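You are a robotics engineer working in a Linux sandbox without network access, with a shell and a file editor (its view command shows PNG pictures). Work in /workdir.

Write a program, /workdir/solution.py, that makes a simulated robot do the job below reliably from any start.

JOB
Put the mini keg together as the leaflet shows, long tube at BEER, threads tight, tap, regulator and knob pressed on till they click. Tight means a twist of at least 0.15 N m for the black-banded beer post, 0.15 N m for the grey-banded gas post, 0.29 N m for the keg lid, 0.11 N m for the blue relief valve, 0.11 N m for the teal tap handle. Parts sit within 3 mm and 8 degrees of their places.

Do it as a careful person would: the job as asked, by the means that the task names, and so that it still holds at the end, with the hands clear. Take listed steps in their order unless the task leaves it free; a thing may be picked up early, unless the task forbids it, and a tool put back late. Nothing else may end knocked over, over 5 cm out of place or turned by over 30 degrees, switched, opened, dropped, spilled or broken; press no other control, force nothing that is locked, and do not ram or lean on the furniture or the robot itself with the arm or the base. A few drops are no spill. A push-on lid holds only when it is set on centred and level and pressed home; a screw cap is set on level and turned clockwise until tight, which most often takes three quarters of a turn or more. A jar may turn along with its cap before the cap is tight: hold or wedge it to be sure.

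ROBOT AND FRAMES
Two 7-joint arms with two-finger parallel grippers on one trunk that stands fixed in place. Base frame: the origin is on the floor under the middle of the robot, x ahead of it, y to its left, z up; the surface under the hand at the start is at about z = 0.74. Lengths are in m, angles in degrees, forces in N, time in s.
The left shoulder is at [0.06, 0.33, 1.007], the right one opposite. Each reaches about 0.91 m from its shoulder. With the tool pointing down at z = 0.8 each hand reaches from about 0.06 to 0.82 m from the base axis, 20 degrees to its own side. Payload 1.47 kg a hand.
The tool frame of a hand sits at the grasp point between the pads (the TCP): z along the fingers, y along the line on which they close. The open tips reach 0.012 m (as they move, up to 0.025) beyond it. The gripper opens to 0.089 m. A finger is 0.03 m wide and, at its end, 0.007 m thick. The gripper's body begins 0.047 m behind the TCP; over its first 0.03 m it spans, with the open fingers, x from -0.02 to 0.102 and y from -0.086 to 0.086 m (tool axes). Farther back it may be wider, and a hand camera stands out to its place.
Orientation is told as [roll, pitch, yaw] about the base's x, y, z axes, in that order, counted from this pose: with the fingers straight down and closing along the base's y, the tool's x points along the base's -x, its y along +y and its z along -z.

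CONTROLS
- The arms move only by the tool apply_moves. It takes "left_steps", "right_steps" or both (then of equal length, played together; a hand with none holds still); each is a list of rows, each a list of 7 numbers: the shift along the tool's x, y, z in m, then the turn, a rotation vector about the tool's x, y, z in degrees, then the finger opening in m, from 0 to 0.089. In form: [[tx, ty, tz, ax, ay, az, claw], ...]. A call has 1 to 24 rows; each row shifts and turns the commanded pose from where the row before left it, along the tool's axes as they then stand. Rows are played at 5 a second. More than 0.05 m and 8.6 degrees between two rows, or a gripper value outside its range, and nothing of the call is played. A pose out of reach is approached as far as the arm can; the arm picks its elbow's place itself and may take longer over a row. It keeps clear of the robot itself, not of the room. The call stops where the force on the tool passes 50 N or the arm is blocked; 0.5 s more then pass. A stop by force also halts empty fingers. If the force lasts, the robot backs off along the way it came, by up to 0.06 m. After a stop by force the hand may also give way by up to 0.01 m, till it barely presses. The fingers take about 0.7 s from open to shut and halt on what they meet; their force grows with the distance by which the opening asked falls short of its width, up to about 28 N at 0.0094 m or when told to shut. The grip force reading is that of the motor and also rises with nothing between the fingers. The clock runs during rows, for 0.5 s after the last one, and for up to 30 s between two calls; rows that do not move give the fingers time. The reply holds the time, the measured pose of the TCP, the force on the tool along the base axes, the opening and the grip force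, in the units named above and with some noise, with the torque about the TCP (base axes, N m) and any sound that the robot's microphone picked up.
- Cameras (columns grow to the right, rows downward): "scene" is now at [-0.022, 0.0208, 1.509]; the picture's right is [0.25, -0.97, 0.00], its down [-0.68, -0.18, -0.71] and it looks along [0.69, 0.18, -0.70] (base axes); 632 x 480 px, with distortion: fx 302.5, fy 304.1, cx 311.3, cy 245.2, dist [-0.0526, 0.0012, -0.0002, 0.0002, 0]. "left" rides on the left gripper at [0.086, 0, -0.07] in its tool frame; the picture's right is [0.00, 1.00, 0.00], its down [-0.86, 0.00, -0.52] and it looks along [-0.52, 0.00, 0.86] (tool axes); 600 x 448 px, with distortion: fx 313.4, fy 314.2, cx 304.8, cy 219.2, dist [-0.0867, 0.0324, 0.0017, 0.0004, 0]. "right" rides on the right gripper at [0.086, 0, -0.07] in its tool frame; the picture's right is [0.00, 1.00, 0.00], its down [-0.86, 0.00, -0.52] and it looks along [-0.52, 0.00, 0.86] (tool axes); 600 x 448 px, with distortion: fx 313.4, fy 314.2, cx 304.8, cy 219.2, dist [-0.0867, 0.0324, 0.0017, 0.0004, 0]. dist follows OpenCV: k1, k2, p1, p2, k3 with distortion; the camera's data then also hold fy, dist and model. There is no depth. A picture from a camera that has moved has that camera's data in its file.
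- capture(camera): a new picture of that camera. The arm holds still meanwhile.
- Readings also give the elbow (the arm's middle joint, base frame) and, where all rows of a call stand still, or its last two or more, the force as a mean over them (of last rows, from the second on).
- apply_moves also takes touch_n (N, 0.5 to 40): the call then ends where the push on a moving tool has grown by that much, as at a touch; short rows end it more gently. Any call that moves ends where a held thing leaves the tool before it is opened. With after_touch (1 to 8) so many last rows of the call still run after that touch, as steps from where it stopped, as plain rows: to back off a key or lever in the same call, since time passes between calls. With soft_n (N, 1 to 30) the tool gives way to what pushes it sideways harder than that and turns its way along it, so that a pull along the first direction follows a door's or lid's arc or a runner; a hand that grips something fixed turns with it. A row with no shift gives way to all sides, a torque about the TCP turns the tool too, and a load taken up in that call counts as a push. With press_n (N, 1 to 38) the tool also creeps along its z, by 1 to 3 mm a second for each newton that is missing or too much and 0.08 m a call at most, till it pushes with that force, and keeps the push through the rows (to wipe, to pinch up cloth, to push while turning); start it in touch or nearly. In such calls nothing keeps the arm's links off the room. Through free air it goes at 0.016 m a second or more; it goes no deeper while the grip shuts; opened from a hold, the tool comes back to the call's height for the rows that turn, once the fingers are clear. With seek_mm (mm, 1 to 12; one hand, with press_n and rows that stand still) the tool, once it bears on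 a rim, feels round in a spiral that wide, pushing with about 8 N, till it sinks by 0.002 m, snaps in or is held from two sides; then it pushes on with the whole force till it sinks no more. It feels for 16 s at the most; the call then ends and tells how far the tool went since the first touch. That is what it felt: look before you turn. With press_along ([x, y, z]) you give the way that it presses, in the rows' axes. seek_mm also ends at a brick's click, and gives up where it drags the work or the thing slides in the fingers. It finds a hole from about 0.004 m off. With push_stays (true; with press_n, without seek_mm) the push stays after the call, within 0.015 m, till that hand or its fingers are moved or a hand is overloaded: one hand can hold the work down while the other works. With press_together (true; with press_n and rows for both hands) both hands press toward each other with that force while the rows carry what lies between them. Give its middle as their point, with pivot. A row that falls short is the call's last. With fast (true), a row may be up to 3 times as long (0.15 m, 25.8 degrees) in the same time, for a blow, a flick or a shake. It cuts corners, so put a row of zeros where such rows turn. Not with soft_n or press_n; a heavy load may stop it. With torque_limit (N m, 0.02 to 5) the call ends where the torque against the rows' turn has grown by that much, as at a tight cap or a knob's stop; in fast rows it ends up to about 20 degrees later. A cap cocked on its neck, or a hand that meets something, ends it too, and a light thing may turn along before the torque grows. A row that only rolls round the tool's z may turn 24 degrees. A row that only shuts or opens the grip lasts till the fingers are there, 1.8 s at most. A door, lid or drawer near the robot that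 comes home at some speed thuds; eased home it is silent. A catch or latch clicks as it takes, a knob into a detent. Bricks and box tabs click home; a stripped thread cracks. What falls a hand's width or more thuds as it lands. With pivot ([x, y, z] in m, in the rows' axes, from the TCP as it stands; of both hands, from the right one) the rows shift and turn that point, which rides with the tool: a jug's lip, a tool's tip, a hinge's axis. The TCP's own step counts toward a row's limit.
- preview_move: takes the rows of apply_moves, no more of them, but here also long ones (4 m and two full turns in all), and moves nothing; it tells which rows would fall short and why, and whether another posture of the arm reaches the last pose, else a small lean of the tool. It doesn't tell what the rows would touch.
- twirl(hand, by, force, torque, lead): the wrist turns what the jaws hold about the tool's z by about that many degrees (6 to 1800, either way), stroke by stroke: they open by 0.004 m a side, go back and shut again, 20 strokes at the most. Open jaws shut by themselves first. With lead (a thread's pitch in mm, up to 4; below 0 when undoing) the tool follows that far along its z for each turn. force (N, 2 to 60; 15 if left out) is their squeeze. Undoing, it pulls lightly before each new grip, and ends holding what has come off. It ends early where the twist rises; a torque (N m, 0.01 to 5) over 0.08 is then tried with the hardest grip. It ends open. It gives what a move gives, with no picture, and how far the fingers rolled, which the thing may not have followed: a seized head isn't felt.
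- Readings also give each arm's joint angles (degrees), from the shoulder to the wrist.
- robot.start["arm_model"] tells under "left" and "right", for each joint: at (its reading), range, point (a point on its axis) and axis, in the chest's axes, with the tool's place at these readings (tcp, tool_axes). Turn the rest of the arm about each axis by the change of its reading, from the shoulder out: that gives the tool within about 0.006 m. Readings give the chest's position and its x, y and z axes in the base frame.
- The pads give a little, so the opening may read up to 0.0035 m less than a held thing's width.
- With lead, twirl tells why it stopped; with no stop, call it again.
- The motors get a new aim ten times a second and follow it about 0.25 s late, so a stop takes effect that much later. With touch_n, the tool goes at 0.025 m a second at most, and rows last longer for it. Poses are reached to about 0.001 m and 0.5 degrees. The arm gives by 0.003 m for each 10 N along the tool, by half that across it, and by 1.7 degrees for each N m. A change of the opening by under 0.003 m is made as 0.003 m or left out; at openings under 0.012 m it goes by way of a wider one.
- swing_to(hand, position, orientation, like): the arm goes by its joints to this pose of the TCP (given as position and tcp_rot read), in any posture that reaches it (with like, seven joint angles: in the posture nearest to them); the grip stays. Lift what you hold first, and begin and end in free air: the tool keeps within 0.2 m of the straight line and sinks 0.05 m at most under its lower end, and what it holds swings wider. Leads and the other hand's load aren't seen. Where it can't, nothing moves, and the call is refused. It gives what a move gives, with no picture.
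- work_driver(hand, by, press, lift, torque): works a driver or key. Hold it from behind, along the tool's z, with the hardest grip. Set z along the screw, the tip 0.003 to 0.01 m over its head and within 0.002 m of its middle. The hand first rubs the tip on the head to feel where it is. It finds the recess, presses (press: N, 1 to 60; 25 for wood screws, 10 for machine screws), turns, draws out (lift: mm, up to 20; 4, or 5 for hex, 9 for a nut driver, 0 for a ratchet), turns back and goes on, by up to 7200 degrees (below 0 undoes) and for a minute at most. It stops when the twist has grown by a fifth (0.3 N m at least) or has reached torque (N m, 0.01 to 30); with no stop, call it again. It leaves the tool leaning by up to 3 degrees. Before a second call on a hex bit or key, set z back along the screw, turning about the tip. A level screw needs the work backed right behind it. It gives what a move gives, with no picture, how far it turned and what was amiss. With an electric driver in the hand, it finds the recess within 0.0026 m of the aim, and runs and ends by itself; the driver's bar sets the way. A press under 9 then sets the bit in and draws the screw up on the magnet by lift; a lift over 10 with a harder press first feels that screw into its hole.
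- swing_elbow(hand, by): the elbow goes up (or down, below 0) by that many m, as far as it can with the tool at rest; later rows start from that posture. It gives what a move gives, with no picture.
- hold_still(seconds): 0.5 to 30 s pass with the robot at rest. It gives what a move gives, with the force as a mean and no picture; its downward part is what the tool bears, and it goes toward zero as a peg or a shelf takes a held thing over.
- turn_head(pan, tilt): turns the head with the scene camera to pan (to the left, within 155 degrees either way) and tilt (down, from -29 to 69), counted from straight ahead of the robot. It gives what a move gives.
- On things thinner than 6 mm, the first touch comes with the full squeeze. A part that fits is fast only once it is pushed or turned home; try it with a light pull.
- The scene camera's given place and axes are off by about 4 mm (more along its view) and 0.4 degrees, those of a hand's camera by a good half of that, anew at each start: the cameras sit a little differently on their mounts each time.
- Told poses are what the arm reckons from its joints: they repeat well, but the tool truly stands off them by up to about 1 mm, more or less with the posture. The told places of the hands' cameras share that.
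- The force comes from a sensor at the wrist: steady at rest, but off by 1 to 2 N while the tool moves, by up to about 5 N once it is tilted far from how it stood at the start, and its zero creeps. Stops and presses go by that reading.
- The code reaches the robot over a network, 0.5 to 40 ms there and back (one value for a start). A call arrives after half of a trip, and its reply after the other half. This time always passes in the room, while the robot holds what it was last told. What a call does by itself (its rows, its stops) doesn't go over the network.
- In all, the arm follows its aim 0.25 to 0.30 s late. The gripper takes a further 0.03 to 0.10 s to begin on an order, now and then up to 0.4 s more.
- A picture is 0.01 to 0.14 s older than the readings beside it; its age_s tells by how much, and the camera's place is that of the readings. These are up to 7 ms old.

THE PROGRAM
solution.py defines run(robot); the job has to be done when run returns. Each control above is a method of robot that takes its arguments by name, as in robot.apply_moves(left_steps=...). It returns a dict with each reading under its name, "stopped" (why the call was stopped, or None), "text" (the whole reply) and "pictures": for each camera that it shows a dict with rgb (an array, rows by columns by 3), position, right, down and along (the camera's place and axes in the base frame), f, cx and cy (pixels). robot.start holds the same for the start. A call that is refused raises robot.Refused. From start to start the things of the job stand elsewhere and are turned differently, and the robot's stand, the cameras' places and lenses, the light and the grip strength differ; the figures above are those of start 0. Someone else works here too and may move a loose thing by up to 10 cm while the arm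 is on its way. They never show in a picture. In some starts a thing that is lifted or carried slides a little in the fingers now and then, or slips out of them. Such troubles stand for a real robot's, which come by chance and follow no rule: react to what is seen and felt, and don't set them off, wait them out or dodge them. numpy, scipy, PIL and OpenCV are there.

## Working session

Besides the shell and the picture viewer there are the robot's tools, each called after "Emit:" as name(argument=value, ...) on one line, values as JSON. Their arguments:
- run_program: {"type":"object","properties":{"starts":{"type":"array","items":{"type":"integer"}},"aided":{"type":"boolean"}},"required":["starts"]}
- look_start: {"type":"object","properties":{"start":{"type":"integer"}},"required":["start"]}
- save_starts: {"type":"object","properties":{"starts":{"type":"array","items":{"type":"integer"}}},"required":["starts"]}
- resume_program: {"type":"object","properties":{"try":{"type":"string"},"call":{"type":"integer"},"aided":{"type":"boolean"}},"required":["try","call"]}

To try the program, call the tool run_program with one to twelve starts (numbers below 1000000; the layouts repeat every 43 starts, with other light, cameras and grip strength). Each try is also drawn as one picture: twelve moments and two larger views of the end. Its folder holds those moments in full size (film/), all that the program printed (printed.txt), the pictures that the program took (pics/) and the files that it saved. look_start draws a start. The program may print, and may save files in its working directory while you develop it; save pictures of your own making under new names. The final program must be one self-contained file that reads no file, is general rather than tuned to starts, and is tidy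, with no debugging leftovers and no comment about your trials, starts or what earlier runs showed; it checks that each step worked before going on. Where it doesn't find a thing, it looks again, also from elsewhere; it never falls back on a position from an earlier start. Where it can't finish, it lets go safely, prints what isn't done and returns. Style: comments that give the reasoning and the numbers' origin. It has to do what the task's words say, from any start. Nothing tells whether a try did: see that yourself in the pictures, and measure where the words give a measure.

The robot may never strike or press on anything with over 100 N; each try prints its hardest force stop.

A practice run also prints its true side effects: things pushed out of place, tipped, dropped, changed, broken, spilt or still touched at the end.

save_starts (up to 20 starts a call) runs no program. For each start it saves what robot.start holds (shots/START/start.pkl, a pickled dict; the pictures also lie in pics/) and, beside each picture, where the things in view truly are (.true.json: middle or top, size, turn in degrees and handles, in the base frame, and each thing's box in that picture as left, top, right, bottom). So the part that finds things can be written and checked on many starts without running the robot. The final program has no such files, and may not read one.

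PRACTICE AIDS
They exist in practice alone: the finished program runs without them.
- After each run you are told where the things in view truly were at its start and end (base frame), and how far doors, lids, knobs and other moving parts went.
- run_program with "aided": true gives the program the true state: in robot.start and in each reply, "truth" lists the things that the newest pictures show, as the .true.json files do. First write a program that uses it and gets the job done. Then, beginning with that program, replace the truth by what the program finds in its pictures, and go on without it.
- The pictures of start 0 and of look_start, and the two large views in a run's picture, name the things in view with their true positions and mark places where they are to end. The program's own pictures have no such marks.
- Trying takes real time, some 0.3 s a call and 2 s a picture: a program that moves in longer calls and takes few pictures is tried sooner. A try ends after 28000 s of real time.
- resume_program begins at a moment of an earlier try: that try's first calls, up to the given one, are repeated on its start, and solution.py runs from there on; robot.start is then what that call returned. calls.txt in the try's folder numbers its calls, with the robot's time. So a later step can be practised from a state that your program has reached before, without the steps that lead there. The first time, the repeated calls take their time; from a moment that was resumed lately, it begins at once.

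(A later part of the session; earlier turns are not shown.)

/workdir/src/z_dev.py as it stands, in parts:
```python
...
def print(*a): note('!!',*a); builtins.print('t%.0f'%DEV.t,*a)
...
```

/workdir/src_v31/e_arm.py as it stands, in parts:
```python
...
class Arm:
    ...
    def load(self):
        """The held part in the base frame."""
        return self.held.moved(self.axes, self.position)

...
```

Emit:
run_program(starts=[4,14,15,16,17,18], aided=true)

```text
start 4: the program ran to its end; ended at 2648 s after 1067 calls; force stops 0; side effects: none; picture: runs/033_start4/film.png
truly, at the start (base frame, m): long dip tube middle [0.546, 0.333, 0.82], turned -83.0 degrees; poppet middle [0.558, 0.238, 0.772], turned -83.0 degrees; short dip tube middle [0.708, 0.191, 0.759], turned 43.0 degrees; poppet middle [0.564, 0.19, 0.772], turned -83.0 degrees; lid gasket middle [0.372, 0.007, 0.743], turned 172.0 degrees; black beer tap middle [0.56, -0.149, 0.772], turned -84.0 degrees; grey-banded gas post middle [0.763, 0.209, 0.76], turned -144.0 degrees; grey gas regulator middle [0.614, -0.235, 0.772], turned -152.0 degrees; keg lid middle [0.473, -0.348, 0.749], turned -99.0 degrees; blue relief valve middle [0.42, -0.213, 0.75], turned -38.0 degrees; teal tap handle middle [0.343, -0.142, 0.767], turned -110.0 degrees; yellow pressure knob middle [0.488, -0.209, 0.747], turned 22.0 degrees; mini keg middle [0.55, 0.0, 0.843], turned -90.0 degrees; valve rest middle [0.52, -0.27, 0.745], turned -90.0 degrees; tube stand middle [0.555, 0.262, 0.754], turned -83.0 degrees
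truly, at the end (base frame, m): poppet middle [0.528, 0.081, 0.921], turned -76.0 degrees; poppet middle [0.532, -0.054, 0.921], turned -81.0 degrees; lid gasket middle [0.529, 0.014, 0.903], turned 148.0 degrees; black-banded beer post middle [0.531, -0.055, 0.92], turned -170.0 degrees; black beer tap middle [0.56, -0.149, 0.772], turned -84.0 degrees; grey-banded gas post middle [0.528, 0.081, 0.92], turned -166.0 degrees; grey gas regulator middle [0.614, -0.235, 0.772], turned -152.0 degrees; keg lid middle [0.53, 0.013, 0.915], turned -105.0 degrees; blue relief valve middle [0.497, -0.019, 0.91], turned -33.0 degrees; teal tap handle middle [0.343, -0.142, 0.767], turned -110.0 degrees; yellow pressure knob middle [0.488, -0.209, 0.747], turned 22.0 degrees; mini keg middle [0.53, 0.013, 0.843], turned -88.0 degrees; blue hose plug middle [0.361, 0.598, 0.748], turned 0.0 degrees; blue hose plug middle [0.429, 0.598, 0.748], turned 0.0 degrees; blue gas hose middle [0.395, 0.509, 0.744]; red hose plug middle [0.476, 0.598, 0.748], turned 0.0 degrees
t310 no plan beer post [ 0.134 -0.026  0.74 ]
t539 valve: the valve slipped out
t564 LYING valve [0.457, -0.137, 0.75] 180 MISSED
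t804 valve: it would not go on
t839 LYING valve [0.455, -0.136, 0.75] 180 MISSED
t1081 valve: it would not go on
t1117 LYING valve [0.456, -0.136, 0.75] 180 MISSED
t1362 valve: it would not go on
t1398 LYING valve [0.454, -0.134, 0.75] 180 MISSED
t1634 valve: it would not go on
t1669 LYING valve [0.453, -0.132, 0.75] 180 MISSED
t1908 valve: it would not go on
t1944 LYING valve [0.452, -0.131, 0.75] 180 MISSED
t2171 valve: it would not go on
t2207 LYING valve [0.452, -0.129, 0.75] 180 MISSED
t2446 valve: it would not go on
t2482 LYING valve [0.452, -0.126, 0.75] 180 MISSED
t2645 valve: the valve slipped out
dev stop
real 3442 cpu 208

start 14: the program ran to its end; ended at 792 s after 432 calls; force stops 0; side effects: none; picture: runs/033_start14/film.png
truly, at the start (base frame, m): long dip tube middle [0.587, 0.328, 0.82], turned -83.0 degrees; poppet middle [0.598, 0.232, 0.772], turned -83.0 degrees; short dip tube middle [0.692, 0.116, 0.759], turned -83.0 degrees; poppet middle [0.604, 0.185, 0.772], turned -83.0 degrees; lid gasket middle [0.341, 0.116, 0.743], turned -62.0 degrees; black-banded beer post middle [0.717, 0.289, 0.76], turned -95.0 degrees; black beer tap middle [0.637, -0.17, 0.772], turned 125.0 degrees; grey-banded gas post middle [0.479, 0.225, 0.76], turned -138.0 degrees; grey gas regulator middle [0.671, -0.253, 0.772], turned -4.0 degrees; keg lid middle [0.588, -0.285, 0.749], turned -3.0 degrees; blue relief valve middle [0.401, -0.086, 0.75], turned 3.0 degrees; teal tap handle middle [0.521, -0.216, 0.767], turned -141.0 degrees; yellow pressure knob middle [0.411, -0.217, 0.747], turned 26.0 degrees; valve rest middle [0.52, -0.27, 0.745], turned -90.0 degrees; mini keg middle [0.55, 0.0, 0.843], turned -90.0 degrees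; worn washer middle [0.41, -0.5, 0.744], turned -90.0 degrees
truly, at the end (base frame, m): poppet middle [0.552, 0.067, 0.921], turned -83.0 degrees; lid gasket middle [0.551, -0.002, 0.903], turned -156.0 degrees; black-banded beer post middle [0.549, -0.069, 0.92], turned -113.0 degrees; black beer tap middle [0.533, -0.069, 0.959], turned -89.0 degrees; grey-banded gas post middle [0.552, 0.067, 0.92], turned -109.0 degrees; grey gas regulator middle [0.547, 0.067, 0.958], turned -92.0 degrees; keg lid middle [0.55, -0.001, 0.915], turned 42.0 degrees; blue relief valve middle [0.55, -0.001, 0.929], turned 34.0 degrees; teal tap handle middle [0.549, -0.069, 1.006], turned -123.0 degrees; yellow pressure knob middle [0.552, 0.067, 0.986], turned 122.0 degrees; blue hose plug middle [0.361, 0.599, 0.748], turned 0.0 degrees; knurled bonnet middle [0.41, -0.6, 0.75], turned 90.0 degrees; blue hose plug middle [0.429, 0.599, 0.748], turned 0.0 degrees; blue gas hose middle [0.395, 0.509, 0.744]; worn washer middle [0.41, -0.5, 0.744], turned -90.0 degrees; red hose plug middle [0.476, 0.599, 0.748], turned 0.0 degrees
t617 regulator: it is no longer where it was
real 1089 cpu 104

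start 15: the program ran to its end; ended at 968 s after 560 calls; force stops 0; side effects: none; picture: runs/033_start15/film.png
truly, at the start (base frame, m): long dip tube middle [0.608, 0.373, 0.82], turned -89.0 degrees; poppet middle [0.609, 0.277, 0.772], turned -89.0 degrees; short dip tube middle [0.694, 0.148, 0.759], turned 174.0 degrees; poppet middle [0.61, 0.229, 0.772], turned -89.0 degrees; lid gasket middle [0.396, 0.005, 0.743], turned -10.0 degrees; black-banded beer post middle [0.605, -0.09, 0.76], turned 0.0 degrees; black beer tap middle [0.543, -0.104, 0.772], turned -173.0 degrees; grey-banded gas post middle [0.533, 0.356, 0.76], turned -22.0 degrees; grey gas regulator middle [0.58, -0.247, 0.772], turned -90.0 degrees; keg lid middle [0.409, -0.3, 0.749], turned 149.0 degrees; blue relief valve middle [0.404, -0.094, 0.75], turned 112.0 degrees; teal tap handle middle [0.624, -0.344, 0.767], turned 22.0 degrees; yellow pressure knob middle [0.398, -0.204, 0.747], turned 81.0 degrees; mini keg middle [0.55, 0.05, 0.843], turned -90.0 degrees; tube stand middle [0.609, 0.301, 0.754], turned -89.0 degrees; valve rest middle [0.52, -0.22, 0.745], turned -90.0 degrees
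truly, at the end (base frame, m): lid gasket middle [0.55, 0.043, 0.903], turned -30.0 degrees; black-banded beer post middle [0.546, -0.025, 0.92], turned 117.0 degrees; black beer tap middle [0.53, -0.024, 0.959], turned -95.0 degrees; grey-banded gas post middle [0.556, 0.111, 0.92], turned 68.0 degrees; grey gas regulator middle [0.551, 0.111, 0.958], turned -95.0 degrees; keg lid middle [0.551, 0.043, 0.915], turned -131.0 degrees; blue relief valve middle [0.551, 0.043, 0.929], turned 112.0 degrees; teal tap handle middle [0.546, -0.025, 1.006], turned 36.0 degrees; yellow pressure knob middle [0.767, -0.066, 0.753], turned 15.0 degrees; mini keg middle [0.551, 0.043, 0.843], turned -94.0 degrees; knurled bonnet middle [0.41, -0.55, 0.75], turned 90.0 degrees; worn washer middle [0.41, -0.45, 0.744], turned -90.0 degrees; valve rest middle [0.52, -0.22, 0.745], turned -90.0 degrees; leaflet middle [0.872, 0.103, 0.973], turned -91.0 degrees; tube stand middle [0.609, 0.301, 0.754], turned -89.0 degrees; new washer middle [0.51, -0.45, 0.756], turned -90.0 degrees
t426 lid: the lid slipped out
t765 knob: the knob slipped out
t790 LYING knob [0.767, -0.066, 0.753] 90 found
t790 no plan knob [ 0.219 -0.114  0.754]
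t790 knob: no hand gets at it
t820 LYING knob [0.767, -0.066, 0.753] 90 found
t820 no plan knob [ 0.214 -0.101  0.754]
t820 knob: no hand gets at it
t847 LYING knob [0.767, -0.066, 0.753] 90 found
t847 no plan knob [ 0.219 -0.115  0.754]
t847 knob: no hand gets at it
t873 LYING knob [0.767, -0.066, 0.753] 90 found
t873 no plan knob [ 0.217 -0.114  0.754]
t873 knob: no hand gets at it
t904 LYING knob [0.767, -0.066, 0.753] 90 found
t904 no plan knob [ 0.218 -0.114  0.754]
t904 knob: no hand gets at it
t934 LYING knob [0.767, -0.066, 0.753] 90 found
t934 no plan knob [ 0.214 -0.101  0.754]
t934 knob: no hand gets at it
t963 LYING knob [0.767, -0.066, 0.753] 90 found
t963 no plan knob [ 0.218 -0.115  0.754]
t963 knob: no hand gets at it
dev stop
real 1328 cpu 135

start 16: the program ran to its end; ended at 721 s after 397 calls; force stops 0; side effects: none; picture: runs/033_start16/film.png
truly, at the start (base frame, m): long dip tube middle [0.637, 0.359, 0.82], turned -98.0 degrees; poppet middle [0.624, 0.264, 0.772], turned -98.0 degrees; short dip tube middle [0.668, 0.294, 0.759], turned -53.0 degrees; poppet middle [0.618, 0.216, 0.772], turned -98.0 degrees; lid gasket middle [0.397, 0.281, 0.743], turned -41.0 degrees; black-banded beer post middle [0.407, 0.008, 0.76], turned -155.0 degrees; black beer tap middle [0.518, -0.106, 0.772], turned 2.0 degrees; grey-banded gas post middle [0.719, 0.446, 0.76], turned -76.0 degrees; grey gas regulator middle [0.632, -0.186, 0.772], turned 68.0 degrees; keg lid middle [0.465, -0.328, 0.749], turned 40.0 degrees; blue relief valve middle [0.723, -0.126, 0.75], turned -96.0 degrees; teal tap handle middle [0.614, -0.245, 0.767], turned -180.0 degrees; yellow pressure knob middle [0.434, -0.192, 0.747], turned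 -99.0 degrees; mini keg middle [0.55, 0.05, 0.843], turned -90.0 degrees; valve rest middle [0.52, -0.22, 0.745], turned -90.0 degrees; tube stand middle [0.627, 0.288, 0.754], turned -98.0 degrees
truly, at the end (base frame, m): poppet middle [0.553, 0.117, 0.921], turned -100.0 degrees; lid gasket middle [0.551, 0.05, 0.903], turned -4.0 degrees; black-banded beer post middle [0.549, -0.019, 0.92], turned 119.0 degrees; black beer tap middle [0.533, -0.018, 0.959], turned -91.0 degrees; grey-banded gas post middle [0.552, 0.117, 0.92], turned -50.0 degrees; grey gas regulator middle [0.548, 0.117, 0.958], turned -86.0 degrees; keg lid middle [0.551, 0.049, 0.915], turned 32.0 degrees; blue relief valve middle [0.551, 0.049, 0.929], turned -155.0 degrees; teal tap handle middle [0.549, -0.019, 1.006], turned -167.0 degrees; yellow pressure knob middle [0.552, 0.117, 0.986], turned -171.0 degrees; blue hose plug middle [0.361, 0.649, 0.748], turned 0.0 degrees; knurled bonnet middle [0.41, -0.55, 0.75], turned 90.0 degrees; blue gas hose middle [0.395, 0.559, 0.744]; blue hose plug middle [0.429, 0.649, 0.748], turned 0.0 degrees; red hose plug middle [0.476, 0.649, 0.748], turned 0.0 degrees; worn washer middle [0.41, -0.45, 0.744], turned -90.0 degrees
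real 1054 cpu 93

start 17: the program ran to its end; ended at 1754 s after 771 calls; force stops 0; side effects: none; picture: runs/033_start17/film.png
truly, at the start (base frame, m): long dip tube middle [0.618, 0.391, 0.82], turned -110.0 degrees; poppet middle [0.585, 0.301, 0.772], turned -110.0 degrees; short dip tube middle [0.728, 0.313, 0.759], turned 26.0 degrees; poppet middle [0.568, 0.256, 0.772], turned -110.0 degrees; lid gasket middle [0.463, 0.287, 0.743], turned 52.0 degrees; black-banded beer post middle [0.352, 0.217, 0.76], turned -91.0 degrees; black beer tap middle [0.549, -0.059, 0.772], turned 164.0 degrees; grey gas regulator middle [0.633, -0.18, 0.772], turned -25.0 degrees; keg lid middle [0.715, 0.015, 0.749], turned -124.0 degrees; blue relief valve middle [0.445, -0.089, 0.75], turned -79.0 degrees; teal tap handle middle [0.386, -0.167, 0.767], turned 34.0 degrees; yellow pressure knob middle [0.467, -0.254, 0.747], turned 50.0 degrees; valve rest middle [0.52, -0.17, 0.745], turned -90.0 degrees; mini keg middle [0.55, 0.1, 0.843], turned -90.0 degrees; tube stand middle [0.593, 0.324, 0.754], turned -110.0 degrees; new washer middle [0.51, -0.4, 0.756], turned -90.0 degrees
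truly, at the end (base frame, m): poppet middle [0.532, 0.169, 0.921], turned -111.0 degrees; poppet middle [0.534, 0.034, 0.921], turned 176.0 degrees; lid gasket middle [0.532, 0.101, 0.903], turned 38.0 degrees; black-banded beer post middle [0.533, 0.033, 0.92], turned -18.0 degrees; black beer tap middle [0.549, -0.059, 0.772], turned 164.0 degrees; grey-banded gas post middle [0.531, 0.169, 0.92], turned 13.0 degrees; grey gas regulator middle [0.633, -0.18, 0.772], turned -25.0 degrees; keg lid middle [0.375, -0.011, 0.749], turned -136.0 degrees; blue relief valve middle [0.445, -0.089, 0.75], turned -79.0 degrees; teal tap handle middle [0.386, -0.167, 0.767], turned 34.0 degrees; yellow pressure knob middle [0.467, -0.254, 0.747], turned 50.0 degrees; mini keg middle [0.532, 0.101, 0.843], turned -89.0 degrees; blue gas hose middle [0.395, 0.609, 0.744]; blue hose plug middle [0.361, 0.699, 0.748], turned 0.0 degrees; tube stand middle [0.593, 0.324, 0.754], turned -110.0 degrees; blue hose plug middle [0.429, 0.699, 0.748], turned 0.0 degrees
t390 CONFIRM FAILED lid
t390 lid: it is no longer where it was
t434 lid: the lid slipped out
t473 CONFIRM FAILED lid
t473 lid: it is no longer where it was
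t525 lid: it has tipped in the fingers
t619 lid: the arm fell short
t652 LYING lid [0.741, 0.032, 0.749] 180 MISSED
t652 no plan lid [ 0.195 -0.069  0.74 ]
t693 BAD CONFIRM lid
t912 lid: it would not go on
t1178 lid: it would not go on
t1454 lid: it would not go on
t1495 LYING lid [0.372, -0.028, 0.749] 180 MISSED
t1737 lid: it would not go on
dev stop
real 2471 cpu 186

start 18: the program ran to its end; ended at 1325 s after 732 calls; force stops 0; side effects: none; picture: runs/033_start18/film.png
truly, at the start (base frame, m): long dip tube middle [0.617, 0.272, 0.82], turned -86.0 degrees; poppet middle [0.624, 0.176, 0.772], turned -86.0 degrees; short dip tube middle [0.701, 0.109, 0.759], turned -76.0 degrees; poppet middle [0.627, 0.128, 0.772], turned -86.0 degrees; lid gasket middle [0.386, 0.062, 0.743], turned 78.0 degrees; black-banded beer post middle [0.5, 0.124, 0.76], turned -180.0 degrees; black beer tap middle [0.601, -0.195, 0.772], turned 79.0 degrees; grey-banded gas post middle [0.439, 0.319, 0.76], turned -66.0 degrees; grey gas regulator middle [0.717, -0.301, 0.772], turned -46.0 degrees; teal tap handle middle [0.563, -0.256, 0.767], turned 66.0 degrees; yellow pressure knob middle [0.444, -0.208, 0.747], turned -66.0 degrees; mini keg middle [0.55, -0.05, 0.843], turned -90.0 degrees; tube stand middle [0.622, 0.2, 0.754], turned -86.0 degrees; valve rest middle [0.52, -0.32, 0.745], turned -90.0 degrees; blue gas hose middle [0.395, 0.459, 0.744]; red gas hose middle [0.51, 0.459, 0.744]
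truly, at the end (base frame, m): long dip tube middle [0.525, -0.102, 0.844], turned -79.0 degrees; poppet middle [0.525, 0.034, 0.921], turned -84.0 degrees; poppet middle [0.499, -0.113, 0.906], turned 33.0 degrees; lid gasket middle [0.525, -0.035, 0.903], turned 74.0 degrees; black-banded beer post middle [0.526, -0.102, 0.92], turned -163.0 degrees; black beer tap middle [0.51, -0.101, 0.959], turned -94.0 degrees; grey-banded gas post middle [0.524, 0.034, 0.92], turned 70.0 degrees; grey gas regulator middle [0.52, 0.034, 0.958], turned -95.0 degrees; keg lid middle [0.525, -0.034, 0.915], turned -70.0 degrees; blue relief valve middle [0.525, -0.034, 0.929], turned -80.0 degrees; teal tap handle middle [0.526, -0.102, 1.006], turned 78.0 degrees; yellow pressure knob middle [0.524, 0.034, 0.986], turned -72.0 degrees; blue hose plug middle [0.361, 0.549, 0.748], turned 0.0 degrees; blue hose plug middle [0.429, 0.549, 0.748], turned 0.0 degrees; knurled bonnet middle [0.41, -0.65, 0.75], turned 90.0 degrees; worn washer middle [0.41, -0.55, 0.744], turned -90.0 degrees
t50 MISSED knob [-0.106 -0.159  0.74 ]
t214 gas post: swing_to was refused: it found no way there; nothing moved
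t252 LYING gas post [0.778, 0.328, 0.752] 90 found
t252 no plan gas post [0.248 0.375 0.754]
t252 gas post: no hand gets at it
t292 LYING gas post [0.778, 0.328, 0.752] 90 found
t292 no plan gas post [0.248 0.377 0.754]
t292 gas post: no hand gets at it
t329 LYING gas post [0.778, 0.328, 0.752] 90 found
t329 no plan gas post [0.248 0.376 0.754]
t329 gas post: no hand gets at it
t366 LYING gas post [0.778, 0.328, 0.752] 90 found
t366 no plan gas post [0.249 0.377 0.754]
t366 gas post: no hand gets at it
t405 LYING gas post [0.778, 0.328, 0.752] 90 found
t405 no plan gas post [0.248 0.375 0.754]
t405 gas post: no hand gets at it
t445 LYING gas post [0.778, 0.328, 0.752] 90 found
t445 no plan gas post [0.249 0.376 0.754]
t445 gas post: no hand gets at it
t484 LYING gas post [0.778, 0.328, 0.752] 90 found
t682 beer post: it is no longer where it was
t941 no plan lid [0.13  0.008 0.74 ]
real 1693 cpu 219
```

```bash
cd /workdir; grep -c OK tmp/mc1.txt; grep -c FAIL tmp/mc1.txt; grep FAIL tmp/mc1.txt | cut -c6-130; awk '{print $NF}' tmp/mc1.txt | tr -d s | sort -n | tail -5 | tr '\n' ' '
```

```text
21
0
3 3 3 4 4 
```

```bash
cd /workdir; grep -n "== plan\|SET\|CHECK\|TRUE\|confirm\|sight:\|FINISH\|!!" runs/033_start18/log.txt | cut -c1-200 | sed -n 1,48p
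```

```text
37:!! MISSED knob [-0.106 -0.159  0.74 ]
39:== plan long tube left cost 2.1 tilt 15 width 14 pick [  0.617    0.2726   0.913  315.      15.    ] place [  0.5497  -0.1171   0.9415 315.      15.    ]
42:      confirm err [0.2 0.5 0. ] nose None moved 1.0
48:      sight: in hand moved [-1.   2.6 -0.3] lean 0.3 -1.1 keg moved [0.1 1.6] site [ 0.5 -0.3] true-believed [ 0.3 -0.6 -0.2] tilt 0
62:      SET True aim err [-0.6 -4.4] foot z 0.7783
68:      TRUE [ 0.3 -1.   0. ] tilt 0 yaw -74.0
69:      CHECK long tube [0.  0.5 0. ] [ 0.5   0.98  0.55 26.29]
70:== plan short tube left cost 1.6 tilt 0 width 14 pick [  0.7005   0.1091   0.796  270.       0.    ] place [  0.5503   0.019    0.9385 345.       0.    ]
73:      confirm err [-0.5  0.8  0. ] nose None moved 1.0
79:      sight: in hand moved [-0.6 -0.3 -0. ] lean 1.2 0.4 keg moved [-0.3 -0.1] site [0.6 0.1] true-believed [ 0.7  0.3 -0. ] tilt 0
84:      SET True aim err [ 0.1 -0.3] foot z 0.8821
91:      TRUE [-0.4 -1.7  0. ] tilt 0 yaw 10.0
92:      CHECK short tube [0. 0. 0.] [ 0.45  0.98  0.51 21.12]
93:== plan poppet left cost 4.2 tilt 5 width 12 pick [  0.6271   0.1298   0.7961 307.5      5.    ] place [  0.5495  -0.1162   0.9451 307.5      5.    ]
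96:      confirm err [-0.5  1.1  0. ] nose None moved 2.0
102:      sight: in hand moved [-0.3  0.  -0. ] lean 1.0 0.0 keg moved [0.6 0.3] site [ 0.1 -0.9] true-believed [0.9 0.7 0.2] tilt 0
107:      SET True aim err [-0.7  0.4] foot z 0.9092
113:      TRUE [ 1.  -0.8  0. ] tilt 0 yaw -86.0
114:      CHECK poppet [ 1. -1.  0.] [ 0.51  0.98  0.   30.83]
115:== plan poppet left cost 4.0 tilt 0 width 12 pick [  0.6239   0.1778   0.7949 330.       0.    ] place [  0.5506   0.0188   0.9439 330.       0.    ]
118:      confirm err [-0.8  1.8  0. ] nose None moved 2.0
124:      sight: in hand moved [-0.1  0.  -0. ] lean 1.1 0.0 keg moved [-0.7 -0.3] site [0.4 0.1] true-believed [ 1.2 -0.1  0.1] tilt 0
135:      SET True aim err [0.9 1. ] foot z 0.9094
141:      TRUE [ 0.3 -0.2  0. ] tilt 0 yaw -86.0
142:      CHECK poppet [0.5 1.  0. ] [ 0.5   0.98  0.   30.21]
143:== plan gas post left cost 1.0 tilt -5 width 25 pick [ 0.4386  0.3212  0.7766 30.     -5.    ] place [ 0.5507  0.0193  0.9411 90.     -5.    ]
146:      confirm err [-0.5 -0.6  0. ] nose None moved 2.0
152:!! gas post: swing_to was refused: it found no way there; nothing moved
163:      CHECK gas post None 0.99
184:!! LYING gas post [0.778, 0.328, 0.752] 90 found
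186:!! no plan gas post [0.248 0.375 0.754]
187:!! gas post: no hand gets at it
193:      CHECK gas post None 0.98
214:!! LYING gas post [0.778, 0.328, 0.752] 90 found
216:!! no plan gas post [0.248 0.377 0.754]
217:!! gas post: no hand gets at it
223:      CHECK gas post None 0.99
241:!! LYING gas post [0.778, 0.328, 0.752] 90 found
243:!! no plan gas post [0.248 0.376 0.754]
244:!! gas post: no hand gets at it
250:      CHECK gas post None 0.98
268:!! LYING gas post [0.778, 0.328, 0.752] 90 found
270:!! no plan gas post [0.249 0.377 0.754]
271:!! gas post: no hand gets at it
277:      CHECK gas post None 0.99
297:!! LYING gas post [0.778, 0.328, 0.752] 90 found
299:!! no plan gas post [0.248 0.375 0.754]
300:!! gas post: no hand gets at it
```

```bash
cd /workdir; pgrep -af t66; tail -4 tmp/mc1.txt; sed -n 143,163p runs/033_start18/log.txt | cut -c1-220; echo ...; grep -n "== plan\|SET\|CHECK\|TRUE\|confirm\|sight:\|FINISH\|!!" runs/033_start18/log.txt | cut -c1-200 | sed -n 55,90p
```

```text
    room,_=scene(st); pickle.dump((room.keg.place,room.leaflet.place,[(p.kind,p.foot,p.axis,p.nose) for p in room.loose],room.stand,{k:v for k,v in room.arms[0].robot.start.items() if k!='pictures'}),open(f,'wb'))
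           ~~~~~^^^^
  File "<string>", line 7, in scene
IndexError: list index out of range
== plan gas post left cost 1.0 tilt -5 width 25 pick [ 0.4386  0.3212  0.7766 30.     -5.    ] place [ 0.5507  0.0193  0.9411 90.     -5.    ]
#113 t205.4 l fly n13 fast=1.0 0.4391 0.3214 0.8212 h30.0 t-5.1 F0.0,0.1,0.1  g38.6/0 q3=-92 q7=41 
#114   pic 028 approach gas post
      confirm err [-0.5 -0.6  0. ] nose None moved 2.0
#115 t208.3 l descend n11 touch_=5.0 0.4388 0.3179 0.7761 h30.0 t-5.1 F0.0,0.1,0.1  g38.6/0 q3=-114 q7=49 
#116 t209.2 l grasp n1  0.4388 0.3180 0.7761 h30.0 t-5.1 F-0.1,0.1,0.2  g24.2/28 q3=-114 q7=49 
#117 t210.2 l rise n2  0.4386 0.3186 0.8112 h29.9 t-5.1 F-0.3,0.2,-0.3  g24.2/28 q3=-99 q7=41 
#118 t211.2 l swing_elbow n0 by=0.3 0.4389 0.3186 0.8112 h30.0 t-5.0 F-0.3,0.1,-0.4  g24.2/28 q3=-108 q7=34 
#119 t214.2 l untwist n12  0.4389 0.3187 1.1701 h30.0 t-5.1 F0.2,-0.1,-0.7  g24.2/28 q3=-131 q7=15 
!! gas post: swing_to was refused: it found no way there; nothing moved
#120 t215.3 l swing_elbow n0 by=0.3 0.4388 0.3187 1.1698 h30.0 t-5.1 F-0.2,-0.2,-0.5  g24.2/27 q3=-138 q7=19 
#121 t216.0 l untwist n1  0.4391 0.3186 1.1708 h30.0 t-5.1 F0.2,0.2,-0.6  g24.2/28 q3=-137 q7=19 
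#122 t217.0 l let_go n1  0.4391 0.3185 1.1708 h30.0 t-5.1 F0.1,0.1,0.0  g36.3/0 q3=-137 q7=19  heard: thud
#123 t218.1 l rise n3  0.4389 0.3187 1.2107 h30.0 t-5.0 F0.0,-0.1,0.0  g36.3/0 q3=-137 q7=22 
#124 t219.0 l swing_elbow n0 by=0.3 0.4388 0.3186 1.2105 h30.0 t-5.1 F0.0,0.0,0.0  g36.3/0 q3=-136 q7=22 
#125 t219.9 l untwist n2  0.4388 0.3185 1.1694 h30.0 t-5.2 F0.0,0.2,0.0  g36.3/0 q3=-137 q7=19 
#126 t223.8 l swing_to n0 positi=[0.34 0.58 1.17],orient=[   0.    0. -150.],like=[-42. -10.   0.  90.   0. 100.   0.] 0.3399 0.5800 1.1701 h29.9 t0.0 F0.0,0.2,-0.1  g36.3/0 q3=-5 q7=-10 
#127 t227.4 l fly n15 fast=1.0 0.4902 -0.0480 1.0333 h-0.0 t19.9 F0.4,0.1,0.2  g0.0/21 q3=65 q7=64 
#128   pic 029 view_keg gas post
      keg [ 0.5504 -0.0485 -0.1378] err [0.4 1.5] yaw -90.0
      CHECK gas post None 0.99
...
358:== plan gas post left cost 9.3 tilt 68 width 25 pick [  0.7736   0.3291   0.771  171.8873 -25.    ] place [  0.4      0.1851   0.771  -92.2585 -25.    ]
362:      confirm lying [0.2 0.3 0.8] heading 178 lean 93 -91.0 90
371:== plan gas post left cost 6.9 tilt 63 width 25 pick [  0.4002   0.1838   0.7712 -92.4375 -30.    ] place [  0.3802  -0.2905   0.7662 270.      63.    ]
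374:      confirm lying [-0.  -0.5  0.8] heading -91 lean 93 -2.0 90
382:== plan gas post right cost 1.8 tilt -10 width 25 pick [  0.3798  -0.3095   0.7776  22.5    -10.    ] place [  0.5505   0.0193   0.9421  90.     -10.    ]
389:      confirm err [-0.8 -0.7  0. ] nose None moved 2.0
395:      sight: in hand moved [ 0.2  0.  -0. ] lean -0.0 0.0 keg moved [0. 0.] site None true-believed [ 0.8 -0.5 -0.3] tilt 0
401:      sight: in hand moved [ 0.2  0.  -0. ] lean -0.0 0.0 keg moved [ 0.7 -1.1] site [-1.3  1.4] true-believed [1.1 0.2 0.4] tilt 0
406:      SET True aim err [-3.  -0.8] foot z 0.9047
415:      sight: in hand moved [-4.6  0.   0.1] lean 17.0 0.0 keg moved [0.1 0. ] site [0.2 0.4] true-believed [ 0.4 -0.5 -3.8] tilt 17
418:      sight: in hand moved [-0.4  0.  -0. ] lean 0.0 0.0 keg moved [-0.1 -0.2] site [0.3 0.6] true-believed [ 1.3 -0.4 -0.1] tilt 1
423:      SET True aim err [-0.3  0.4] foot z 0.9028
433:      confirm err [ 1.9 -0.6 -2.1] nose None moved 1.0
457:      TRUE [0.4 0.1 0. ] tilt 0 yaw 73.0
458:      CHECK gas post [0. 0. 0.] [ 0.41  0.95  0.32 25.13]
459:== plan beer post right cost 0.9 tilt 5 width 25 pick [ 0.4992  0.1244  0.7766 97.5     5.    ] place [ 0.5717 -0.1269  0.9411 97.5     5.    ]
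462:!! beer post: it is no longer where it was
468:      CHECK beer post None 0.98
487:== plan beer post right cost 1.2 tilt 5 width 25 pick [ 0.4305  0.121   0.7766 97.5     5.    ] place [ 0.5721 -0.1265  0.9411 97.5     5.    ]
492:      confirm err [ 0.6 -0.6  0. ] nose None moved 2.0
498:      sight: in hand moved [-0.3  0.  -0. ] lean 0.5 0.0 keg moved [ 0.4 -0.6] site [0.3 1.5] true-believed [ 1.3  0.1 -0. ] tilt 0
503:      SET False aim err [ 3.4 -2. ] foot z 0.9115
511:      sight: in hand moved [-1.9  0.  -0.2] lean 3.5 0.0 keg moved [0.6 0.2] site [-0.6  1.5] true-believed [ 1.1  0.6 -0.1] tilt 4
516:      SET False aim err [6. 0.] foot z 0.9103
521:      sight: in hand moved [-0.5  0.  -0.1] lean -0.0 0.0 keg moved [-0.1 -0.2] site [-0.6  1.4] true-believed [2.  0.1 1.7] tilt 1
526:      SET False aim err [1.7 1.6] foot z 0.9100
531:      sight: in hand moved [0. 0. 0.] lean 0.0 0.0 keg moved [-0.2 -0.1] site [-0.8  1.3] true-believed [2.5 0.2 1.5] tilt 3
536:      SET True aim err [5.5 0.7] foot z 0.9022
546:      confirm err [ 1.8 -0.8 -2.6] nose None moved 1.0
606:      TRUE [ 0.8 -0.6  0. ] tilt 0 yaw -161.0
607:      CHECK beer post [ 0.  -1.5  0. ] [ 0.42  0.94  0.36 25.88]
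608:== plan gasket right cost 2.5 tilt 0 width 10 pick [ 0.3711  0.0834  0.7675 30.      0.    ] place [ 0.5565 -0.0405  0.9425 30.      0.    ]
611:      confirm err [-0.7 -0.9  0. ] nose None moved 3.0
617:      sight: in hand moved [ 0.1  0.  -0. ] lean -0.6 0.0 keg moved [-0.1 -0.1] site [ 0.3 -0.1] true-believed [-0.  -0.6  0. ] tilt 1
620:      SET True aim err [-0.3  0.4] foot z 0.9135
626:      TRUE [ 0.5 -0.5 -1. ] tilt 12 yaw 76.0
```

```bash
cd /workdir; grep -c "swing_to" runs/0{27,28,29,30,33}*/log.txt | grep -v ":0"; grep -h -B7 " swing_to " runs/0{27,28,29,30,33}*/log.txt | grep "^#\|^--" | grep -v "pic " | awk '{$2="";print}' | sed 's/F[-0-9.,]* //; s/positi.*like=\[[^]]*\]//; s/fast=1.0//' | cut -c1-110 | head -70; python3 - <<'E'
import pickle
s=pickle.load(open('/workdir/shots/0/start.pkl','rb'))
for j in s['arm_model']['left']['joints'] if 'joints' in s['arm_model']['left'] else s['arm_model']['left'].items(): print(j)
p=pickle.load(open('/workdir/runs/033_start18/p028.pkl','rb')); print(p['read']['left_joint angles'],p['read']['left_elbow'])
p=pickle.load(open('/workdir/runs/033_start18/p027.pkl','rb')); print(p['read']['left_joint angles'],p['read']['left_elbow'])
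E
```

```text
runs/033_start14/log.txt:2
runs/033_start15/log.txt:2
runs/033_start16/log.txt:1
runs/033_start17/log.txt:1
runs/033_start18/log.txt:5
runs/033_start4/log.txt:1
#200  r fly n10  0.4732 -0.0514 0.9696 h33.8 t49.7 g0.0/18 q3=5 q7=8
#202  r untwist n7 0.4734 -0.0515 1.1696 h33.8 t49.8 g0.0/18 q3=-7 q7=7
#203  r swing_to n0  0.3398 -0.5802 1.1700 h-30.1 t-0.1 g0.0/18 q3=-5 q7=-10
-- 
#209  r fly n14  0.4734 -0.0524 0.9691 h33.9 t49.7 g0.0/19 q3=-17 q7=-31
#211  r untwist n7 0.4740 -0.0526 1.1707 h34.0 t49.9 g0.0/18 q3=20 q7=-18
#212  r swing_to n0  0.3387 -0.5806 1.1703 h-30.3 t0.1 g0.0/18 q3=-6 q7=-10
-- 
#198  r fly n10  0.4768 -0.0132 0.9691 h37.0 t49.9 g0.0/17 q3=2 q7=1
#200  r untwist n7 0.4763 -0.0137 1.1709 h37.0 t50.1 g0.0/18 q3=-0 q7=1
#201  r swing_to n0  0.3405 -0.5794 1.1703 h-30.0 t0.1 g0.0/18 q3=-5 q7=-10
-- 
#206  r fly n15  0.4769 -0.0134 0.9695 h37.4 t50.0 g0.0/18 q3=-20 q7=-19
#208  r untwist n7 0.4761 -0.0135 1.1696 h37.2 t49.9 g0.0/18 q3=23 q7=-16
#209  r swing_to n0  0.3395 -0.5802 1.1700 h-30.0 t-0.0 g0.0/17 q3=-5 q7=-10
-- 
#203  l fly n12  0.4685 0.0957 0.9694 h-29.8 t50.2 g0.0/23 q3=5 q7=18
#205  l untwist n7 0.4688 0.0962 1.1708 h-29.8 t50.1 g0.0/23 q3=-12 q7=12
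#206  l swing_to n0  0.3393 0.5800 1.1701 h30.0 t0.1 g0.0/23 q3=-5 q7=-10
-- 
#199  l fly n12  0.4643 0.1408 0.9689 h-25.0 t49.7 g0.0/19 q3=-0 q7=-21
#201  l untwist n7 0.4648 0.1411 1.1697 h-24.8 t49.9 g0.0/19 q3=13 q7=-14
#202  l swing_to n0  0.3391 0.5802 1.1699 h30.2 t0.0 g0.0/19 q3=-5 q7=-10
-- 
#115  l descend n11 touch_=5.0 0.4388 0.3179 0.7761 h30.0 t-5.1 g38.6/0 q3=-114 q7=49
#116  l grasp n1 0.4388 0.3180 0.7761 h30.0 t-5.1 g24.2/28 q3=-114 q7=49
#117  l rise n2 0.4386 0.3186 0.8112 h29.9 t-5.1 g24.2/28 q3=-99 q7=41
#118  l swing_elbow n0 by=0.3 0.4389 0.3186 0.8112 h30.0 t-5.0 g24.2/28 q3=-108 q7=34
#119  l untwist n12 0.4389 0.3187 1.1701 h30.0 t-5.1 g24.2/28 q3=-131 q7=15
#120  l swing_elbow n0 by=0.3 0.4388 0.3187 1.1698 h30.0 t-5.1 g24.2/27 q3=-138 q7=19
#121  l untwist n1 0.4391 0.3186 1.1708 h30.0 t-5.1 g24.2/28 q3=-137 q7=19
#122  l let_go n1 0.4391 0.3185 1.1708 h30.0 t-5.1 g36.3/0 q3=-137 q7=19 heard: thud
#123  l rise n3 0.4389 0.3187 1.2107 h30.0 t-5.0 g36.3/0 q3=-137 q7=22
#124  l swing_elbow n0 by=0.3 0.4388 0.3186 1.2105 h30.0 t-5.1 g36.3/0 q3=-136 q7=22
#125  l untwist n2 0.4388 0.3185 1.1694 h30.0 t-5.2 g36.3/0 q3=-137 q7=19
#126  l swing_to n0  0.3399 0.5800 1.1701 h29.9 t0.0 g36.3/0 q3=-5 q7=-10
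-- 
#301  l fly n23 0.3793 -0.2903 0.7968 h-90.2 t63.1 g27.7/27 q3=73 q7=-110
#302  l lower n18 touch_=2.5 0.3797 -0.2909 0.7657 h-90.2 t63.0 g27.7/28 q3=72 q7=-111 row 18:
#303  l release n1 0.3795 -0.2909 0.7657 h-90.2 t63.0 g34.3/0 q3=72 q7=-111
#304  l rise n3 0.3792 -0.2908 0.8193 h-90.2 t63.0 g34.3/0 q3=72 q7=-106
#305  l swing_elbow n0 by=0.3 0.3748 -0.2915 0.8173 h-90.5 t62.8 g34.3/0 q3=30 q7=10 the left forearm leant on
#306  l untwist n12 0.3767 -0.2894 1.1721 h-90.1 t63.0 g34.3/0 q3=94 q7=-1 the left forearm leant on something
#307  l swing_to n0  0.3399 0.5804 1.1701 h30.0 t-0.1 g34.3/0 q3=-4 q7=-10
-- 
#502  r fly n10  0.4860 -0.1040 0.9698 h27.5 t49.8 g0.0/23 q3=5 q7=11
#504  r untwist n7 0.4860 -0.1052 1.1696 h27.5 t49.7 g0.0/22 q3=-6 q7=7
#505  r swing_to n0  0.3396 -0.5799 1.1699 h-30.2 t-0.0 g0.0/23 q3=-5 q7=-10
-- 
#510  r fly n12  0.4873 -0.1047 0.9689 h27.7 t49.9 g0.0/23 q3=-15 q7=-38
#512  r untwist n7 0.4871 -0.1048 1.1706 h27.9 t49.9 g0.0/23 q3=26 q7=-24
#513  r swing_to n0  0.3407 -0.5797 1.1695 h-30.2 t0.1 g0.0/23 q3=-6 q7=-10
-- 
#216  r fly n10  0.4539 -0.0424 0.9693 h36.4 t50.0 g0.0/23 q3=-5 q7=-5
#218  r untwist n7 0.4545 -0.0419 1.1707 h36.3 t50.0 g0.0/22 q3=4 q7=-4
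#219  r swing_to n0  0.3406 -0.5798 1.1703 h-29.9 t0.0 g0.0/23 q3=-5 q7=-10
('at', [-52.52, -13.69, 0.84, 103.96, 0.2, 89.75, 128.35])
('range', [[-175.0, 175.0], [-116.0, 118.0], [-175.0, 175.0], [-3.0, 181.0], [-175.0, 175.0], [-95.0, 178.0], [-175.0, 175.0]])
('point', [[0.06, 0.33, 0.0], [0.06, 0.33, 0.0], [0.0178, 0.275, 0.2847], [0.0494, 0.315, 0.2971], [0.2621, 0.5839, 0.373], [0.2621, 0.5839, 0.373], [0.3092, 0.6435, 0.276]])
('axis', [[0.0, 0.0, -1.0], [-0.7936, 0.6085, 0.0], [0.144, 0.1878, -0.9716], [-0.7848, 0.6197, 0.0035], [-0.6197, -0.7848, 0.0047], [-0.7848, 0.6197, 0.0], [0.0002, 0.0002, 1.0]])
('slides', [False, False, False, False, False, False, False])
('tcp', [0.3092, 0.6435, 0.1262])
('tool_axes', [[-1.0, -0.0009, 0.0002], [-0.0009, 1.0, -0.0002], [-0.0002, -0.0002, -1.0]])
[91.8, -12.2, -92.3, 142.3, -14.4, 42.6, 41.0] [0.1141, 0.3919, 1.293]
[79.7, 8.7, -35.7, 102.3, -10.5, 56.6, 49.6] [0.1058, 0.2508, 1.29]
```

```bash
cd /workdir; n=$(grep -n "== plan lid" runs/033_start17/log.txt | head -1 | cut -d: -f1); sed -n "$n,+150p" runs/033_start17/log.txt | grep -v " sweep \|^stock" | awk '/ fly /{ if(prev~/ fly /) {prev=$0; hold=$0; next} } {if(hold!="")print hold; hold=""; print; prev=$0}' | sed 's/fast=1.0//; s/F[-0-9.,]* //' | cut -c1-175 | head -95
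```

```text
== plan lid left cost 3.0 tilt -5 width 58 pick [  0.7153   0.0151   0.7675 195.      -5.    ] place [ 0.5485  0.1003  0.9405 45.     -5.    ]
#201 t382.9 l untwist n7  0.4648 0.1411 1.1697 h-24.8 t49.9  g0.0/19 q3=13 q7=-14 
#202 t385.1 l swing_to n0 positi=[0.34 0.58 1.17],orient=[   0.    0. -150.],like=[-42. -10.   0.  90.   0. 100.   0.] 0.3391 0.5802 1.1699 h30.2 t0.0  g0.0/19 q3=-5 q7=-10 
#203 t389.7 l fly n20  0.7143 0.0133 0.8037 h-165.4 t-5.2  g72.1/0 q3=24 q7=-129 
#204   pic 039 approach lid
!! CONFIRM FAILED lid
!! lid: it is no longer where it was
#205 t390.8 l let_go n1  0.7142 0.0136 0.8025 h-165.4 t-5.2  g84.0/0 q3=24 q7=-129 
#206 t391.9 l rise n3  0.7143 0.0134 0.8427 h-165.4 t-5.2  g84.0/0 q3=25 q7=-130 
#207 t395.7 l fly n16  0.4880 0.1002 1.0354 h0.3 t19.8  g0.0/21 q3=26 q7=34 
#208   pic 040 view_keg lid
      keg [0.5487 0.1011 0.1175] err [-0.3  0.1] yaw -90.0
      CHECK lid None 0.99
#209 t400.4 l fly n7  0.6241 0.2308 1.0228 h0.1 t21.7  g0.0/21 q3=15 q7=16 
#224 t417.2 r fly n6  0.4333 0.0010 1.0229 h0.0 t21.9  g0.0/21 q3=33 q7=54 
== plan lid right cost 8.0 tilt 50 width 58 pick [ 0.7098  0.0071  0.7701 60.     50.    ] place [ 0.5463  0.0922  0.9431 75.     50.    ]
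#226 t428.1 r fly n11  0.7104 0.0075 0.8060 h60.0 t50.0  g71.7/0 q3=48 q7=-55 
#227   pic 049 approach lid
      confirm err [-0.6  0.1  0. ] nose None moved 1.0
#228 t430.8 r descend n10 touch_=5.0 0.7107 0.0076 0.7706 h60.0 t50.0  g71.7/0 q3=47 q7=-57 
#229 t432.3 r grasp n1  0.7108 0.0073 0.7707 h60.0 t50.0  g57.5/26 q3=47 q7=-57 
#230 t433.5 r rise n2  0.7106 0.0078 0.8058 h59.9 t50.0  g22.8/3 q3=48 q7=-55 row 2: the held thing left the tool
!! lid: the lid slipped out
#231 t434.7 r let_go n1  0.7106 0.0078 0.8058 h60.0 t50.0  g35.4/0 q3=48 q7=-55 
#232 t435.9 r rise n3  0.7104 0.0075 0.8451 h59.9 t50.0  g35.4/0 q3=49 q7=-53 
#233 t437.7 r swing_elbow n0 by=0.3 0.7102 0.0089 0.8464 h60.1 t50.1  g35.4/0 q3=20 q7=-101 
#234 t440.5 r fly n10  0.4887 0.0999 1.0347 h-0.1 t20.2  g0.0/20 q3=-23 q7=53 
#235   pic 050 view_keg lid
      keg [0.5491 0.1012 0.3575] err [0.1 0.2] yaw -90.0
      CHECK lid None 0.97
#236 t445.1 r fly n7  0.6243 -0.0297 1.0227 h-0.0 t21.9  g0.0/20 q3=-26 q7=32 
#251 t461.9 l fly n6  0.4333 0.2005 1.0232 h0.0 t22.1  g0.0/20 q3=32 q7=6 
== plan lid left cost 4.5 tilt -20 width 58 pick [  0.7173   0.0148   0.7701 202.5    -20.    ] place [  0.5486   0.1004   0.9431  52.5    -20.    ]
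#253 t473.2 l fly n17  0.7166 0.0141 0.8056 h-157.5 t-19.9  g72.1/0 q3=29 q7=-104 
#254   pic 059 approach lid
!! CONFIRM FAILED lid
!! lid: it is no longer where it was
#255 t474.3 l let_go n1  0.7165 0.0142 0.8056 h-157.5 t-19.9  g84.0/0 q3=29 q7=-104 
#256 t475.5 l rise n3  0.7176 0.0143 0.8452 h-157.5 t-19.8  g84.0/0 q3=30 q7=-106 
#257 t479.3 l fly n16  0.4877 0.1015 1.0344 h-0.1 t20.0  g0.0/21 q3=33 q7=31 
#258   pic 060 view_keg lid
      keg [ 0.5488  0.1011 -0.0025] err [-0.2  0.1] yaw -90.0
      CHECK lid None 0.99
#259 t483.7 l fly n7  0.6239 0.2316 1.0227 h-0.1 t22.1  g0.0/21 q3=23 q7=16 
#267 t492.0 l fly n11  0.3395 0.5799 1.1002 h30.0 t-0.2  g0.0/21 q3=-2 q7=-11 
#268 t493.4 r swing_elbow n0 by=0.3 0.3395 -0.5797 1.0998 h-30.1 t0.1  g0.0/20 q3=-26 q7=-2 
#269 t496.8 r fly n14  0.6239 -0.0290 1.0234 h-0.1 t21.8  g0.0/20 q3=15 q7=42 
#275 t502.1 r fly n6  0.4334 0.0010 1.0226 h0.0 t21.9  g0.0/20 q3=38 q7=53 
== plan lid right cost 8.0 tilt 55 width 58 pick [ 0.7103  0.0049  0.7695 60.     55.    ] place [ 0.5473  0.0901  0.9425 82.5    55.    ]
#277 t513.3 r fly n17  0.7107 0.0043 0.8049 h60.1 t55.0  g72.1/0 q3=54 q7=-59 
#278   pic 069 approach lid
      confirm err [-0.2 -0.2  0. ] nose None moved 1.0
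#279 t516.0 r descend n10 touch_=5.0 0.7106 0.0037 0.7694 h60.1 t55.0  g72.1/0 q3=53 q7=-61 
#280 t517.5 r grasp n1  0.7105 0.0038 0.7695 h60.1 t55.0  g57.5/26 q3=53 q7=-61 
#281 t518.5 r rise n2  0.7105 0.0042 0.8048 h60.0 t55.0  g57.5/26 q3=54 q7=-59 
#282 t520.8 r swing_elbow n0 by=0.3 0.7105 0.0044 0.8056 h60.1 t55.1  g57.5/26 q3=12 q7=-122 
#283 t524.6 r fly n16  0.5424 0.0368 0.9579 h82.3 t55.0  g57.1/24 q3=10 q7=-112 
#284   pic 070 sight lid
      sight: in hand moved [-2.1  0.  -4.5] lean 23.5 0.0 keg moved [ 0.3 -0.8] site [ 0.1 -0. ] true-believed [  0.2  -0.8 -12.5] tilt 22
!! lid: it has tipped in the fingers
#285 t528.7 r fly n17  0.7083 0.0074 0.7979 h60.0 t54.8  g57.1/24 q3=11 q7=-122 
#286 t531.5 r lower n18 touch_=2.5 0.7088 0.0081 0.7805 h60.0 t55.1  g57.1/25 q3=12 q7=-126 row 11: 
#287 t532.5 r release n1  0.7088 0.0082 0.7807 h60.0 t54.7  g67.7/0 q3=12 q7=-125 
#288 t533.5 r rise n2  0.7087 0.0078 0.8151 h60.0 t54.6  g67.7/0 q3=11 q7=-120 
#289 t534.4 r let_go n1  0.7087 0.0082 0.8155 h60.0 t54.8  g79.6/0 q3=11 q7=-120 
#290 t535.6 r rise n3  0.7085 0.0077 0.8556 h60.0 t54.8  g79.6/0 q3=10 q7=-114 
#291 t538.5 r fly n10  0.4877 0.0999 1.0359 h0.2 t20.2  g0.0/20 q3=-35 q7=50 
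#292   pic 071 view_keg lid
      keg [0.549  0.1015 0.3275] err [0.  0.5] yaw -90.0
      CHECK lid None 0.97
#293 t542.8 r fly n7  0.6246 -0.0288 1.0225 h-0.1 t21.9  g0.0/20 q3=-39 q7=28 
#295 t544.7 r fly n6  0.6045 -0.2390 1.0231 h0.1 t21.8  g0.0/20 q3=-45 q7=15 
#297 t545.7 r swing_elbow n0 by=0.3 0.6046 -0.2387 1.0233 h0.1 t21.9  g0.0/21 q3=-45 q7=15 
#298 t547.2 r fly n5  0.4637 -0.2385 1.0230 h0.0 t21.8  g0.0/20 q3=-32 q7=38 
#309 t561.0 l fly n6  0.4337 0.2015 1.0227 h-0.1 t22.0  g0.0/20 q3=37 q7=1 
== plan lid right cost 8.3 tilt 50 width 58 pick [ 0.7085  0.0058  0.7701 60.     50.    ] place [ 0.5467  0.0926  0.9431 75.     50.    ]
#311 t571.5 l fly n11  0.3400 0.5805 1.0995 h29.9 t0.0  g0.0/21 q3=1 q7=-12 
#312 t573.0 r swing_elbow n0 by=0.3 0.3402 -0.5795 1.0998 h-30.0 t0.1  g0.0/20 q3=-29 q7=-1 
#313 t577.2 r fly n18  0.7081 0.0052 0.8040 h60.2 t50.0  g72.1/0 q3=10 q7=-111 
#314   pic 080 approach lid
      confirm err [0.1 0.1 0. ] nose None moved 1.0
#315 t579.7 r descend n9 touch_=5.0 0.7086 0.0050 0.7689 h60.2 t50.0  g72.1/0 q3=11 q7=-116 
#316 t581.2 r grasp n1  0.7083 0.0052 0.7690 h60.2 t50.0  g57.5/26 q3=11 q7=-116 
#317 t582.2 r rise n2  0.7078 0.0053 0.8031 h60.3 t49.9  g57.1/25 q3=10 q7=-110 
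#318 t586.0 r fly n16  0.5349 0.0452 0.9643 h75.1 t50.3  g56.8/24 q3=8 q7=-103 
#319 t586.8 r swing_elbow n0 by=0.3 0.5352 0.0449 0.9643 h75.1 t50.3  g56.8/24 q3=8 q7=-103 
#320 t588.0 r fly n3  0.5350 0.0432 0.9572 h75.1 t50.3  g56.8/24 q3=8 q7=-103 
#321   pic 081 sight lid
      sight: in hand moved [-2.8  0.  -3.4] lean -0.1 0.0 keg moved [ 0.  -1.2] site [ 0.  -0.1] true-believed [  6.3   0.1 -19.2] tilt 45
#322 t589.7 r set_on n5  0.5468 0.0931 0.9481 h74.8 t50.0  g56.8/24 q3=10 q7=-98 
#323 t591.1 r lower n7 touch_=7.0 0.5466 0.0931 0.9482 h74.7 t49.8  g56.8/24 q3=10 q7=-99 row 4: 
```

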